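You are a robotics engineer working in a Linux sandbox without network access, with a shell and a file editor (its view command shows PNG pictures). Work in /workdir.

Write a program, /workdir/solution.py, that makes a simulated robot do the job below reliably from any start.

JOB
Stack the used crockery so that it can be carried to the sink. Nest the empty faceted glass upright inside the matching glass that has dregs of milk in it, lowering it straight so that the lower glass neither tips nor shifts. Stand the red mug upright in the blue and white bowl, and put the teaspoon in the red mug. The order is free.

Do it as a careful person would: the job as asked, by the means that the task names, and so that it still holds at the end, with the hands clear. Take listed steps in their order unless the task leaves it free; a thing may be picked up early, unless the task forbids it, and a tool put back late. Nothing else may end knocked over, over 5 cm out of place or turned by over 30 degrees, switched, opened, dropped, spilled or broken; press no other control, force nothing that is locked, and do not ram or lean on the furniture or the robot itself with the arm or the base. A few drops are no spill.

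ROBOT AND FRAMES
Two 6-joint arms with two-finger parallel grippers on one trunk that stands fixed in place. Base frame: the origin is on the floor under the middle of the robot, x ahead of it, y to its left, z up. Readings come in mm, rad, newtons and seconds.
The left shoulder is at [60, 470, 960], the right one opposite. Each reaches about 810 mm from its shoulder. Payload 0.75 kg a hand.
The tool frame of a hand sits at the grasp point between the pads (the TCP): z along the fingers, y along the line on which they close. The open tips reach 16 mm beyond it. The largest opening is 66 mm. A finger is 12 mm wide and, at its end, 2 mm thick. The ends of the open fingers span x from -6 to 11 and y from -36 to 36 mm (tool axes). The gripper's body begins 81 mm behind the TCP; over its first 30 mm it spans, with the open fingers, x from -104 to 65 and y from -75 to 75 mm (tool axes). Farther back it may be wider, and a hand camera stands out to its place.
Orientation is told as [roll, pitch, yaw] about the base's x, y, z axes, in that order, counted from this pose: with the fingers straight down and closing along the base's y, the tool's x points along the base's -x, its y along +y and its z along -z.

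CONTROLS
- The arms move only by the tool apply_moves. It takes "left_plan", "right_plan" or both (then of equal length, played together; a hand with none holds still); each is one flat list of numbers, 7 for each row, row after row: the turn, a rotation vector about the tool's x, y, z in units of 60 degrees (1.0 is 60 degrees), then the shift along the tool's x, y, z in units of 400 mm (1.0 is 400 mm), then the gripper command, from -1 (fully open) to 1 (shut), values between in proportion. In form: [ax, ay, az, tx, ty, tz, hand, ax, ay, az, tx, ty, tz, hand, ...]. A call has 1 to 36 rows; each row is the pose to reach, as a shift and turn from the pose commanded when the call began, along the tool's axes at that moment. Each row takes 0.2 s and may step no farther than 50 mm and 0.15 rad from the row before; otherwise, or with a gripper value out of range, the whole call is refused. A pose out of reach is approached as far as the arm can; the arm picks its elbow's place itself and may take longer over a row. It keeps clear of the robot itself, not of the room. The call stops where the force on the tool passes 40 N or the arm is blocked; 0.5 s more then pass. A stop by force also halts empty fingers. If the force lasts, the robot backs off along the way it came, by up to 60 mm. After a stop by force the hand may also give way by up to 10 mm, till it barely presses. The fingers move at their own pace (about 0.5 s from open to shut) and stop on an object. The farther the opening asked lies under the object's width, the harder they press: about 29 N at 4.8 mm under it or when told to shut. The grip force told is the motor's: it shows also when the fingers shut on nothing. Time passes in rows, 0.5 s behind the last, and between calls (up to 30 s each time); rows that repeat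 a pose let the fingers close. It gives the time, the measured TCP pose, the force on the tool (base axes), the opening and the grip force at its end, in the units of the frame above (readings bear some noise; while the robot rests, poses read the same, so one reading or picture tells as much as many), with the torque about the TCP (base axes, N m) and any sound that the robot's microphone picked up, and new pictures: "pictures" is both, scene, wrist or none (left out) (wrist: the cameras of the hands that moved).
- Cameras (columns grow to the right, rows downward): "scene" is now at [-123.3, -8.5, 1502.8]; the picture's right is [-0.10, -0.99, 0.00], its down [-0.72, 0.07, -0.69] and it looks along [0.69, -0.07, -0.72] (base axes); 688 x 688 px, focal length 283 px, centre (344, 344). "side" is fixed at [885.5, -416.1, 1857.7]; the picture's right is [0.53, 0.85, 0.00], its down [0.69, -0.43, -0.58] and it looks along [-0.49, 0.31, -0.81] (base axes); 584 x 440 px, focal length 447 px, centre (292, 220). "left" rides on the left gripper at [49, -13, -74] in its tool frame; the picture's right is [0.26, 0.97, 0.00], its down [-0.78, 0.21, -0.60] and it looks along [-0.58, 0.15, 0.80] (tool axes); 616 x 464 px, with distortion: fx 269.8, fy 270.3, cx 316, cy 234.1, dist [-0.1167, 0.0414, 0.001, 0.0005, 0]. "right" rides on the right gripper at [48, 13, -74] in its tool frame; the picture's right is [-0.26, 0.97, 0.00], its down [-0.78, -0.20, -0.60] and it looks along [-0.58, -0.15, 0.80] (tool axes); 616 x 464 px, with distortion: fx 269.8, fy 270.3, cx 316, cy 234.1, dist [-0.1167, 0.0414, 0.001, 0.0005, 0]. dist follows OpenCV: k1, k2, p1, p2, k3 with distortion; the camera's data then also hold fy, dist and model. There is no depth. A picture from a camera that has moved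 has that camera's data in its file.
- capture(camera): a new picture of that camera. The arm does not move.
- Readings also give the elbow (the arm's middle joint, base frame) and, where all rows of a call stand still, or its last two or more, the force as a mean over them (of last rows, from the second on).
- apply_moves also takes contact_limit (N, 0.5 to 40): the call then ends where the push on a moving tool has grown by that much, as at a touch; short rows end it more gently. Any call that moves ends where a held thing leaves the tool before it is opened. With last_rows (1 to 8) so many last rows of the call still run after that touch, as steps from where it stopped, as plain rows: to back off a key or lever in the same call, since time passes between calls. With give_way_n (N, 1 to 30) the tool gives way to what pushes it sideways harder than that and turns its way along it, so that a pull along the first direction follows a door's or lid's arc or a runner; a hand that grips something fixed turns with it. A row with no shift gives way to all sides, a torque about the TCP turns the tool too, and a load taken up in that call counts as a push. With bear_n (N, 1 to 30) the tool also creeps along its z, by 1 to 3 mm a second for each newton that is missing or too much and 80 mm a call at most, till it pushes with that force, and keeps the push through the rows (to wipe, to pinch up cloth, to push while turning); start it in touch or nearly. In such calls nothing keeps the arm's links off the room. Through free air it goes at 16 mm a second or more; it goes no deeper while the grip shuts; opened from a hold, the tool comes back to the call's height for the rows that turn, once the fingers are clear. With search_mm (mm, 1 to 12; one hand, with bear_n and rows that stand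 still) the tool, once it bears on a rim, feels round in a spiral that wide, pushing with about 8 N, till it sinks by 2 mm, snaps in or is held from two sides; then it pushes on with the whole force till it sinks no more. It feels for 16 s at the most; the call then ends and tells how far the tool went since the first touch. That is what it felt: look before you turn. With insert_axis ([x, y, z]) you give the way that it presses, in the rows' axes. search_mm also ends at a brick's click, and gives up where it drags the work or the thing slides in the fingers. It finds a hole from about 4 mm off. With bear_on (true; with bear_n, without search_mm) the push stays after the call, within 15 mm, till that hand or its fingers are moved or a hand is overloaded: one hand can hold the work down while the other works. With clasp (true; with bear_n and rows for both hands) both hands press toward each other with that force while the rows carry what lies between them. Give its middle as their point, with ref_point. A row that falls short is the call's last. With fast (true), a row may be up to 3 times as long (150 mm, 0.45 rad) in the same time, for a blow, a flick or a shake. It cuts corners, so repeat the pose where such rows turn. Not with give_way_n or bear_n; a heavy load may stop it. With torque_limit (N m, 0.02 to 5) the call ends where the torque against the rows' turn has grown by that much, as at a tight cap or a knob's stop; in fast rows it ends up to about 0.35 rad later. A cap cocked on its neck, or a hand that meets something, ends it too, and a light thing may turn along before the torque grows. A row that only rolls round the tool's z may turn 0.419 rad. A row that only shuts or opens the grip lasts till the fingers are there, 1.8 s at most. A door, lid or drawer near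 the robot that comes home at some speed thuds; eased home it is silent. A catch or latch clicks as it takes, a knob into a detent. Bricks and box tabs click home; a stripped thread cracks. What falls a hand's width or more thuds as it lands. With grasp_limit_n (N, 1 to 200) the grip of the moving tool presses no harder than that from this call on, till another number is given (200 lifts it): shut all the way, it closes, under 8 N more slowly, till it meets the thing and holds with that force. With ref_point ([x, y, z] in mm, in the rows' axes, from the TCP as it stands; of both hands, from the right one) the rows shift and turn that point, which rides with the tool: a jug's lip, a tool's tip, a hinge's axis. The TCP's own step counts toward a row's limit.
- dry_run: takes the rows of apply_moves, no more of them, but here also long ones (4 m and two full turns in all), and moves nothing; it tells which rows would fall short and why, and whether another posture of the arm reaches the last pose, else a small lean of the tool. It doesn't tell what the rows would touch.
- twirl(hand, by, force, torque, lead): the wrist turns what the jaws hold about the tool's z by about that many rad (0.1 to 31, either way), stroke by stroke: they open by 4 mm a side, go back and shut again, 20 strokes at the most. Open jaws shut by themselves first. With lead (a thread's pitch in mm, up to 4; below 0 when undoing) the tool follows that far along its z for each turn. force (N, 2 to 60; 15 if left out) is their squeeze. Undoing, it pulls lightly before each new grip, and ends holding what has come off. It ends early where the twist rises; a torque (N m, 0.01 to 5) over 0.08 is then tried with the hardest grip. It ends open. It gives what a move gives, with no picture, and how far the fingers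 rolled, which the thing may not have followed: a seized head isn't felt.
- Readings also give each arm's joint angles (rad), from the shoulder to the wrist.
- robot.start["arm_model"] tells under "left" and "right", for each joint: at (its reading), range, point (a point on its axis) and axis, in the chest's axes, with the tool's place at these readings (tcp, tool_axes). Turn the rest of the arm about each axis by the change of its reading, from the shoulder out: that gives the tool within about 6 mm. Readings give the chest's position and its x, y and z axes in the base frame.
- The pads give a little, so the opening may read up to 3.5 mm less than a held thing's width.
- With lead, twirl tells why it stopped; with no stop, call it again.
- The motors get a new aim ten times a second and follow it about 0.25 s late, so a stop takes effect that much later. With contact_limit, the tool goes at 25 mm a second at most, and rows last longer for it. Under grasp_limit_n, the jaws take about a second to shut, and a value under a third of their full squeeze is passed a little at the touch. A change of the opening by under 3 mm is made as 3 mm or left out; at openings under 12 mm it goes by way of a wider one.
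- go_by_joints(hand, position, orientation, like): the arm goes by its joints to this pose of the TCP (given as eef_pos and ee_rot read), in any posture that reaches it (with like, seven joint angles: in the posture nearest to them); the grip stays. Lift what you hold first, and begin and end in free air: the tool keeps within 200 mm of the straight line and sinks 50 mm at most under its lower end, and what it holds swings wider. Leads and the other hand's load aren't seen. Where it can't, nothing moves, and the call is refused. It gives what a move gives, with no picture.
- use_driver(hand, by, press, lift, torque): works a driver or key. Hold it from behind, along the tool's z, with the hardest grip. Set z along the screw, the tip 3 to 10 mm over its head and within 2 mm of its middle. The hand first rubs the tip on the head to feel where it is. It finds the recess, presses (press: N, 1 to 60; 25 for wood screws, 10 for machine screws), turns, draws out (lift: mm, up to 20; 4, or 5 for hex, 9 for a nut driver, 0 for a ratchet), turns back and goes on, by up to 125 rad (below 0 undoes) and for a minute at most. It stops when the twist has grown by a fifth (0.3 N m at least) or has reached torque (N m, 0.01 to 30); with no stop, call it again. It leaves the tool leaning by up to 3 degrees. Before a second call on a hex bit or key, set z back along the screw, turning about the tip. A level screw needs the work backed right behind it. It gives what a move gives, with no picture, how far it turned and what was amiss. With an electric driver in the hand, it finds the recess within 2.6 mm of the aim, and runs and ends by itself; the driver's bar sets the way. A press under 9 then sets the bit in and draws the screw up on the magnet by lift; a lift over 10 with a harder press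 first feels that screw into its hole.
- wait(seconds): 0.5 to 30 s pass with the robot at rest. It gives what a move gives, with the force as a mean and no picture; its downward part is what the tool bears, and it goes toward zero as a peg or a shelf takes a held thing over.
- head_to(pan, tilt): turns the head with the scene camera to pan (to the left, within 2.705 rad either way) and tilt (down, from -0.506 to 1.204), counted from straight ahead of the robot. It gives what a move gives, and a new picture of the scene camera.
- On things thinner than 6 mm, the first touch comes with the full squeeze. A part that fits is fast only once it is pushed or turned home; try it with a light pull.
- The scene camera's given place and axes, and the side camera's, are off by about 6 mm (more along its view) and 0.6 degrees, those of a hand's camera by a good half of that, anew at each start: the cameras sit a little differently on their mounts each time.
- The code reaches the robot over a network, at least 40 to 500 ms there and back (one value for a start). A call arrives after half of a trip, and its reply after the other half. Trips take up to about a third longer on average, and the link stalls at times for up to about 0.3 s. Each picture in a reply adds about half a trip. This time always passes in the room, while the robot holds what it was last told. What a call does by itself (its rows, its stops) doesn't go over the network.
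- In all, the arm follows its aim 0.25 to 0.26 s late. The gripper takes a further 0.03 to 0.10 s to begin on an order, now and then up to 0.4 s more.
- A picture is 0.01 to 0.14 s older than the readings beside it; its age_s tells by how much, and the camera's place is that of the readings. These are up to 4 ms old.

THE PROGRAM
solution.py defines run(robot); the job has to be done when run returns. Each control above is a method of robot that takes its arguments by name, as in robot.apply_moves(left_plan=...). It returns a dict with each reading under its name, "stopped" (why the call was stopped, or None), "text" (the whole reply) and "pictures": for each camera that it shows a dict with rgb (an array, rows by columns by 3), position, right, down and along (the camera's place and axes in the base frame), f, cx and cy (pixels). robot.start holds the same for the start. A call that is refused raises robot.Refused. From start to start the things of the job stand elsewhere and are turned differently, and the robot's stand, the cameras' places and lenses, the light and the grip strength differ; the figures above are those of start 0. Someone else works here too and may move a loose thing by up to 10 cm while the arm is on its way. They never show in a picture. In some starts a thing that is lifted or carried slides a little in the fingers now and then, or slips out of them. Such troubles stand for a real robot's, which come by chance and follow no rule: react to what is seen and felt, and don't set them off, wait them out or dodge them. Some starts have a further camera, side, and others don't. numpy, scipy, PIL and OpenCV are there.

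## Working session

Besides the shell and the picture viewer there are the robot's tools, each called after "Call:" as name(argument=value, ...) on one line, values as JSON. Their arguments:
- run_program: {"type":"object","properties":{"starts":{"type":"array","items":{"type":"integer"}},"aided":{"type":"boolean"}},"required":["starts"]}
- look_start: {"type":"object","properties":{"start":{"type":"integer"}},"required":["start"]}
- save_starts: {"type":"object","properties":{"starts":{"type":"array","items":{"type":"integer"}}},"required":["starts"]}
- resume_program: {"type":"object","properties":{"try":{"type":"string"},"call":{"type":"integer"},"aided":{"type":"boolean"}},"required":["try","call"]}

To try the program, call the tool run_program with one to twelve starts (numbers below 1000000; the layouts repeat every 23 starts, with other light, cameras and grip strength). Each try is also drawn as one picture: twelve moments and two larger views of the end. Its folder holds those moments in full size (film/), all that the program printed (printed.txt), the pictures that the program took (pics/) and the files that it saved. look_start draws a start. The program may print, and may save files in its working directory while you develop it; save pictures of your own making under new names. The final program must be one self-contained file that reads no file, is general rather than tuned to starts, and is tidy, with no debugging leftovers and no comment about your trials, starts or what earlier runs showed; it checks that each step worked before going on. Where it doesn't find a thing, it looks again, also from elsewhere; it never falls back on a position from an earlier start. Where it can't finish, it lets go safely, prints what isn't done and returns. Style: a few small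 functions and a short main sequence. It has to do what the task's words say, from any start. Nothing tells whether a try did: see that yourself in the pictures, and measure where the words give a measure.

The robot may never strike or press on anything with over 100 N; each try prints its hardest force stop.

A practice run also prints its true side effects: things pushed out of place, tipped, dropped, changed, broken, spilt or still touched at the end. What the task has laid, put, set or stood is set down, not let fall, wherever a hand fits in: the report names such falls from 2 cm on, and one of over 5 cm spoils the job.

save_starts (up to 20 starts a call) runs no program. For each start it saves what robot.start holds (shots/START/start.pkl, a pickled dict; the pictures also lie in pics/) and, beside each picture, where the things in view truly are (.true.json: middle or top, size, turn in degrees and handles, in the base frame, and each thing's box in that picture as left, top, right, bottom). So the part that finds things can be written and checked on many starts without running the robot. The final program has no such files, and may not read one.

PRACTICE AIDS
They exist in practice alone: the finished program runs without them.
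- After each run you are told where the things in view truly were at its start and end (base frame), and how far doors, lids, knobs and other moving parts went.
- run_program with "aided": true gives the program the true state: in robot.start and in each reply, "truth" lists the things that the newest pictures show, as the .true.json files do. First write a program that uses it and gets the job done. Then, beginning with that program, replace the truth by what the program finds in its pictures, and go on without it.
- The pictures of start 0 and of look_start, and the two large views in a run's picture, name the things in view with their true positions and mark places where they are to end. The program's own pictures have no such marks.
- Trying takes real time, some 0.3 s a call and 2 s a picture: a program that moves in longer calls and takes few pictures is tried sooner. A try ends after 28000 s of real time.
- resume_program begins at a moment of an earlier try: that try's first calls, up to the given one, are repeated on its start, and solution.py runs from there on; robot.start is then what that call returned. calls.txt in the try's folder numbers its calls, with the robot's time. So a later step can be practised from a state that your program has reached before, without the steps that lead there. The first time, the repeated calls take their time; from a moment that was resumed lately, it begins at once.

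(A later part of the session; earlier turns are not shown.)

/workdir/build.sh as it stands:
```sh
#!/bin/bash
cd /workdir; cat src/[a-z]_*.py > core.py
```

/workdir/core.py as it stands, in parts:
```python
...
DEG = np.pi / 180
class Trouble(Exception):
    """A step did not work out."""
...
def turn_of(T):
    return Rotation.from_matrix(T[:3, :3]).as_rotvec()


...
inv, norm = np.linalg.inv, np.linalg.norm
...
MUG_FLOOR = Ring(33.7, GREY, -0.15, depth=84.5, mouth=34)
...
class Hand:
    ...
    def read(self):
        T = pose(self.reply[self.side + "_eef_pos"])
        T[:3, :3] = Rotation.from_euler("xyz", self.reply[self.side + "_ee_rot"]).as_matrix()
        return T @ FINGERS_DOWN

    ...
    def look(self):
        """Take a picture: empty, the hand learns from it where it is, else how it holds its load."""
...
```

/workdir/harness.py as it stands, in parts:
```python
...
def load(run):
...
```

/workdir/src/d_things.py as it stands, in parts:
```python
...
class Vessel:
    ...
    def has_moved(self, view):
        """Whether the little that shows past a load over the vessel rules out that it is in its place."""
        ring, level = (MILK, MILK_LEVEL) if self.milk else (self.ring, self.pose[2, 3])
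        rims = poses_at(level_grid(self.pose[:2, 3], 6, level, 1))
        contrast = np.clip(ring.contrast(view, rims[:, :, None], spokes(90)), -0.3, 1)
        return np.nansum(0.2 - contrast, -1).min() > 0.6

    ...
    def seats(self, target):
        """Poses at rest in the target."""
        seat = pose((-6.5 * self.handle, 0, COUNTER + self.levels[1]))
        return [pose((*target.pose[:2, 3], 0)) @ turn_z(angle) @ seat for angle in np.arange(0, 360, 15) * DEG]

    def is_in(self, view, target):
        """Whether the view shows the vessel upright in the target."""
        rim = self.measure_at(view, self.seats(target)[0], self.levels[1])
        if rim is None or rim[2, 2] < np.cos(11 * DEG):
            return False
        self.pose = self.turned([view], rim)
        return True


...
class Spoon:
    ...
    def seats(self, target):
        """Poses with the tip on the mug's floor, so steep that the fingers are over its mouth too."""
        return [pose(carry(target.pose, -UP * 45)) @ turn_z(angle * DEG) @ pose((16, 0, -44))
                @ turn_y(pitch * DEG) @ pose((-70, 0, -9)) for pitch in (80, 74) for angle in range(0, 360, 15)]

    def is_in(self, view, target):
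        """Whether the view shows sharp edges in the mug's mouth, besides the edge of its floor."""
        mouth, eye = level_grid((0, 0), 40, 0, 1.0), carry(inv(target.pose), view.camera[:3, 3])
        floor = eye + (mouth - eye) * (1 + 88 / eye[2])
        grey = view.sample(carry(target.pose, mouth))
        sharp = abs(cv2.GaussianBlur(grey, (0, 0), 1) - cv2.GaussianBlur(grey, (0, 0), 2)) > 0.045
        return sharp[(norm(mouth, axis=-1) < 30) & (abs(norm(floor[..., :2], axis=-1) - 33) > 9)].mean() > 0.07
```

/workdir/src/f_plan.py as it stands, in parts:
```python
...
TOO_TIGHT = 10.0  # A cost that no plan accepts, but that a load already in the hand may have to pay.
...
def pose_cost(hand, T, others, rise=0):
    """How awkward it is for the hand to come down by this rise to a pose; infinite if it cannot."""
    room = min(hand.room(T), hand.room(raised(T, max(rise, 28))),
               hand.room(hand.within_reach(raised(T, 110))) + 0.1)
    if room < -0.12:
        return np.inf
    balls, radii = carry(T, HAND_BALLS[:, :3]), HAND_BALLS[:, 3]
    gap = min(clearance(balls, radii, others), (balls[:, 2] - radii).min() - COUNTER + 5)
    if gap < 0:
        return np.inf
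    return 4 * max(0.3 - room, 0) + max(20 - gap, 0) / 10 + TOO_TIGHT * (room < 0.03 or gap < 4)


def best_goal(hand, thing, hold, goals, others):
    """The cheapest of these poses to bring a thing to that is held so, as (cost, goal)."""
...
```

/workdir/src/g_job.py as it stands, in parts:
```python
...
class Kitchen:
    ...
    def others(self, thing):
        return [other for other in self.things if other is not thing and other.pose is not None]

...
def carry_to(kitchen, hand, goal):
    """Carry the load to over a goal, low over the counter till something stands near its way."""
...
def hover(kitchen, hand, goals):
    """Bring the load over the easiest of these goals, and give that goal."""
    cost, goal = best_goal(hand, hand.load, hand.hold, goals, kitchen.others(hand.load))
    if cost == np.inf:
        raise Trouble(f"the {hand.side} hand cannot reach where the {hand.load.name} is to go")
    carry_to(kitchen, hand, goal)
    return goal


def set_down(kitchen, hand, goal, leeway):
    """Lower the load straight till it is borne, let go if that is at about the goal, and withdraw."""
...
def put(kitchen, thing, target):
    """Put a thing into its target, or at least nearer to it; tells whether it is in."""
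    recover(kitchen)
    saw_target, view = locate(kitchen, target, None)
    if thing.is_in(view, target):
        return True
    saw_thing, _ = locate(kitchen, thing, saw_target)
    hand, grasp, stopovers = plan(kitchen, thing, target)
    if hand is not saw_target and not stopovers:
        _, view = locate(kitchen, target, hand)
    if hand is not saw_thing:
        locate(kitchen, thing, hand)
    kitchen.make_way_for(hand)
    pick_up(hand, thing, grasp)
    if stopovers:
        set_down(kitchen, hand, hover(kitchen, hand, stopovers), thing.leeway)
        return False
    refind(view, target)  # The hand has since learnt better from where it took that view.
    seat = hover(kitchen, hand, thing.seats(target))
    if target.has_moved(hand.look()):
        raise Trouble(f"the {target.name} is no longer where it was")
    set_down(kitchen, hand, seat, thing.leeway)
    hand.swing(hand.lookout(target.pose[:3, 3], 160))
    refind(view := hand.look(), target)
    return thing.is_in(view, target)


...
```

View /workdir/v/a.png

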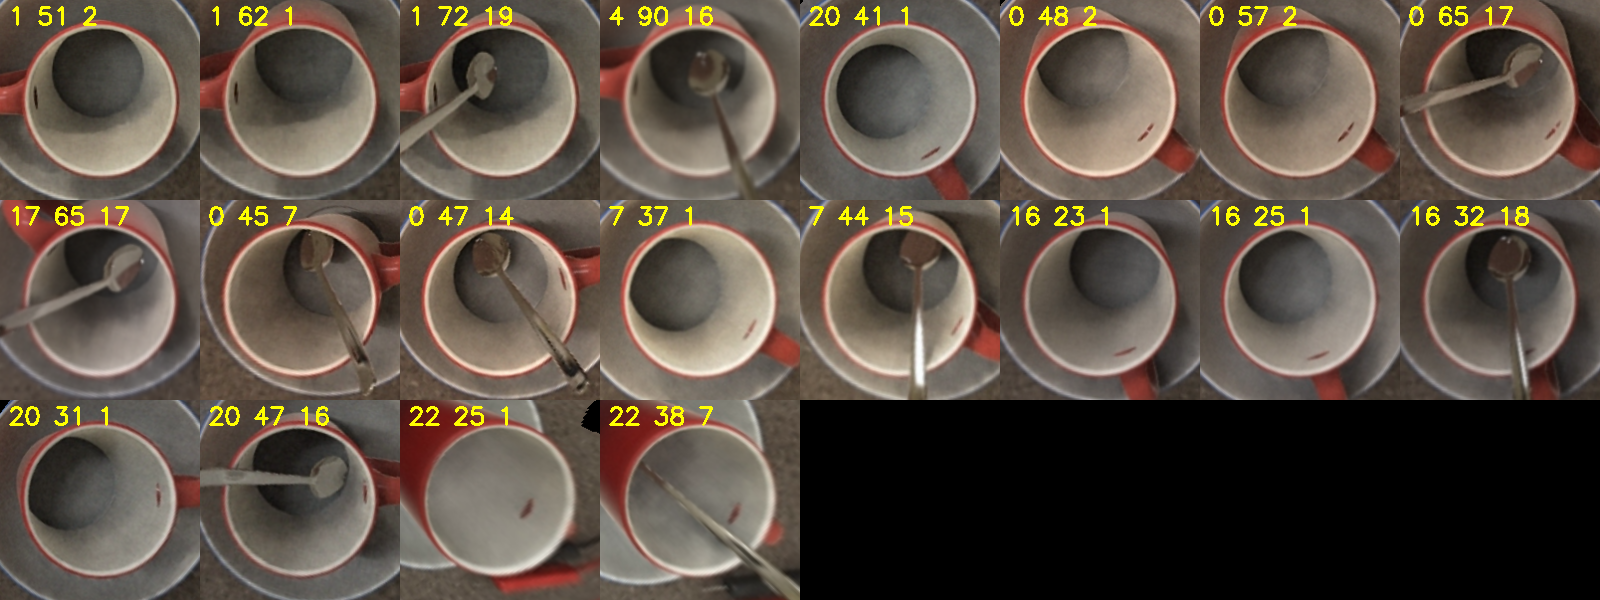

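```bash
cd /workdir; python3 - <<'E'
p='src/d_things.py';s=open(p).read()
s=s.replace('''        floor = eye + (mouth - eye) * (1 + 88 / eye[2])
''','''        floor = norm((eye + (mouth - eye) * (1 + MUG_FLOOR.depth / eye[2]))[..., :2], axis=-1)
''')
s=s.replace('''        return sharp[(norm(mouth, axis=-1) < 30) & (abs(norm(floor[..., :2], axis=-1) - 33) > 9)].mean() > 0.07
''','''        return sharp[(norm(mouth, axis=-1) < 31) & (abs(floor - MUG_FLOOR.radius) > 8)].mean() > 0.045
''')
s=s.replace("np.cos(11 * DEG)","np.cos(9.5 * DEG)")
open(p,'w').write(s)
p='src/f_plan.py';s=open(p).read()
s=s.replace("    return 4 * max(0.3 - room, 0) + max(20 - gap, 0) / 10 + TOO_TIGHT * (room < 0.03 or gap < 4)","    return np.interp(room, (-0.12, 0.1, 0.3), (5, 0.8, 0)) + max(20 - gap, 0) / 10 + TOO_TIGHT * (room < 0.03 or gap < 4)")
open(p,'w').write(s)
p='src/g_job.py';s=open(p).read()
s=s.replace('''    """Bring the load over the easiest of these goals, and give that goal."""
    cost, goal = best_goal(hand, hand.load, hand.hold, goals, kitchen.others(hand.load))
    if cost == np.inf:
        raise Trouble(f"the {hand.side} hand cannot reach where the {hand.load.name} is to go")
    carry_to(kitchen, hand, goal)
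    return goal
''','''    """Bring the load over the easiest of these goals, anew if it slides in the fingers on the way;
    gives that goal and the view from there."""
    for _ in range(3):
        hold = hand.hold
        cost, goal = best_goal(hand, hand.load, hold, goals, kitchen.others(hand.load))
        if cost == np.inf:
            break
        carry_to(kitchen, hand, goal)
        view = hand.look()
        if norm(turn_of(hand.hold @ inv(hold))) < 3 * DEG:
            return goal, view
    raise Trouble(f"the {hand.side} hand cannot bring the {hand.load.name} where it is to go")
''')
s=s.replace("set_down(kitchen, hand, hover(kitchen, hand, stopovers), thing.leeway)","set_down(kitchen, hand, hover(kitchen, hand, stopovers)[0], thing.leeway)")
s=s.replace('''    seat = hover(kitchen, hand, thing.seats(target))
    if target.has_moved(hand.look()):''','''    seat, view = hover(kitchen, hand, thing.seats(target))
    if target.has_moved(view):''')
open(p,'w').write(s)
E
./build.sh; export OMP_NUM_THREADS=1; (python3 t14.py 0 1 2 3 4 5 6 7 8 9 10 11 > v/o3 & python3 t14.py 12 13 14 15 16 17 18 19 20 21 22 > v/o4; wait); cat v/o3 v/o4
```

```text
0 387 glass r t20 e1.0>1.2 c0.7>0.0 | mug l t50 e1.0>1.3 c0.7>0.0 | spoon l t25 e1.1>1.4 c1.2>0.2 RELAY[487. 400.] | spoon l t-5 e1.8>1.2 c1.2>0.0 1.0
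1 237 glass r t10 e1.1>1.2 c0.7>0.0 | mug l t-0 e1.5>1.8 c0.0>0.0 | spoon l t-10 e2.0>2.0 c0.0>0.0 0.5
2 378 glass r t20 e1.5>1.5 c0.0>0.0 | mug l t20 e1.4>1.5 c0.0>0.0 | spoon l t-30 e1.4>1.3 c0.0>0.0 0.5
3 321 glass r t20 e1.1>1.2 c0.7>0.0 | mug l t30 e1.4>1.7 c0.1>0.0 | spoon l t-15 e1.3>1.4 c0.0>0.0 0.5
4 282 glass r t-0 e1.5>1.3 c0.0>0.0 | mug l t30 e1.4>1.6 c0.1>0.0 | spoon l t-25 e2.0>1.5 c0.0>0.0 0.4
5 390 glass r t10 e1.3>1.3 c0.5>0.0 | mug l t40 e1.4>1.4 c0.1>0.0 | spoon l t-25 e1.5>1.2 c0.0>0.0 0.5
6 321 glass r t-0 e1.5>1.3 c0.0>0.0 | mug l t30 e1.4>1.5 c0.0>0.0 | spoon l t-0 e1.4>1.6 c0.8>0.3 0.5
7 387 glass r t10 e1.1>1.4 c0.7>0.0 | mug l t50 e1.0>1.4 c0.7>0.0 | spoon r t15 e1.0>1.0 c0.7>0.7 RELAY[ 447. -100.] | spoon l t-40 e1.0>1.2 c1.0>0.0 0.7
8 288 glass r t-0 e1.5>1.3 c0.0>0.0 | mug l t30 e1.1>1.5 c0.7>0.0 | spoon l t-25 e2.0>1.3 c0.0>0.0 0.6
9 327 glass r t20 e1.6>1.2 c0.0>0.0 | mug l t30 e1.1>1.5 c0.7>0.0 | spoon l t-5 e1.5>1.6 c0.1>0.0 0.5
10 279 glass r t10 e1.1>1.4 c0.7>0.0 | mug l t30 e1.1>1.7 c0.7>0.0 | spoon l t-5 e1.3>1.8 c0.1>0.0 0.6
11 336 glass r t10 e1.4>1.5 c0.0>0.0 | mug l t30 e1.5>1.6 c0.0>0.0 | spoon l t-35 e1.3>1.4 c0.1>0.0 0.5
12 327 glass r t20 e1.5>0.9 c0.0>0.7 | mug l t40 e1.4>1.5 c0.0>0.0 | spoon l t-20 e1.8>1.4 c0.0>0.0 0.8
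13 327 glass r t10 e1.5>1.2 c0.0>0.0 | mug l t30 e1.4>1.4 c0.1>0.0 | spoon l t5 e1.0>1.5 c0.7>0.9 0.6
14 330 glass r t20 e1.2>1.2 c0.7>0.0 | mug l t30 e1.5>1.4 c0.0>0.0 | spoon l t-10 e1.0>1.5 c0.7>0.0 0.5
15 387 glass r t30 e1.5>1.1 c0.0>0.3 | mug l t50 e1.0>1.5 c0.8>0.0 | spoon r t-40 e0.9>0.9 c1.5>1.2 RELAY[487. 100.] | spoon l t-30 e1.0>1.2 c0.7>0.0 1.2
16 336 glass r t20 e1.4>0.9 c0.0>0.7 | mug l t30 e1.5>1.4 c0.0>0.0 | spoon r t-40 e0.9>1.2 c1.6>0.3 RELAY[436.   0.] | spoon l t-40 e1.2>1.2 c0.3>0.0 0.9
17 330 glass r t30 e1.1>1.3 c0.7>0.0 | mug l t40 e1.4>1.6 c0.0>0.0 | spoon r t-40 e1.2>0.9 c0.8>2.1 RELAY[430.  50.] | spoon l t-25 e1.4>1.4 c0.0>0.0 1.0
18 273 glass r t10 e1.1>1.3 c0.7>0.0 | mug l t30 e1.5>1.4 c0.0>0.0 | spoon l t-25 e2.1>1.6 c0.0>0.0 0.4
19 387 glass r t30 e1.4>1.2 c0.0>0.0 | mug l t40 e1.1>1.3 c0.7>0.0 | spoon l t-0 e1.0>1.2 c0.7>0.4 0.6
20 276 glass r t-0 e1.7>1.3 c0.0>0.0 | mug l t30 e1.4>1.5 c0.0>0.0 | spoon r t-25 e1.4>1.0 c0.0>0.7 RELAY[376. -50.] | spoon l t-30 e1.4>1.4 c0.0>0.0 1.0
21 378 glass r t10 e1.0>1.3 c0.8>0.0 | mug l t30 e1.4>1.5 c0.0>0.0 | spoon l t-15 e1.0>1.5 c0.7>0.0 0.5
22 264 glass r t-0 e1.8>1.4 c0.0>0.0 | mug r t50 e1.4>0.9 c0.0>1.4 | spoon r t-10 e1.7>0.9 c0.0>0.6 1.8
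```

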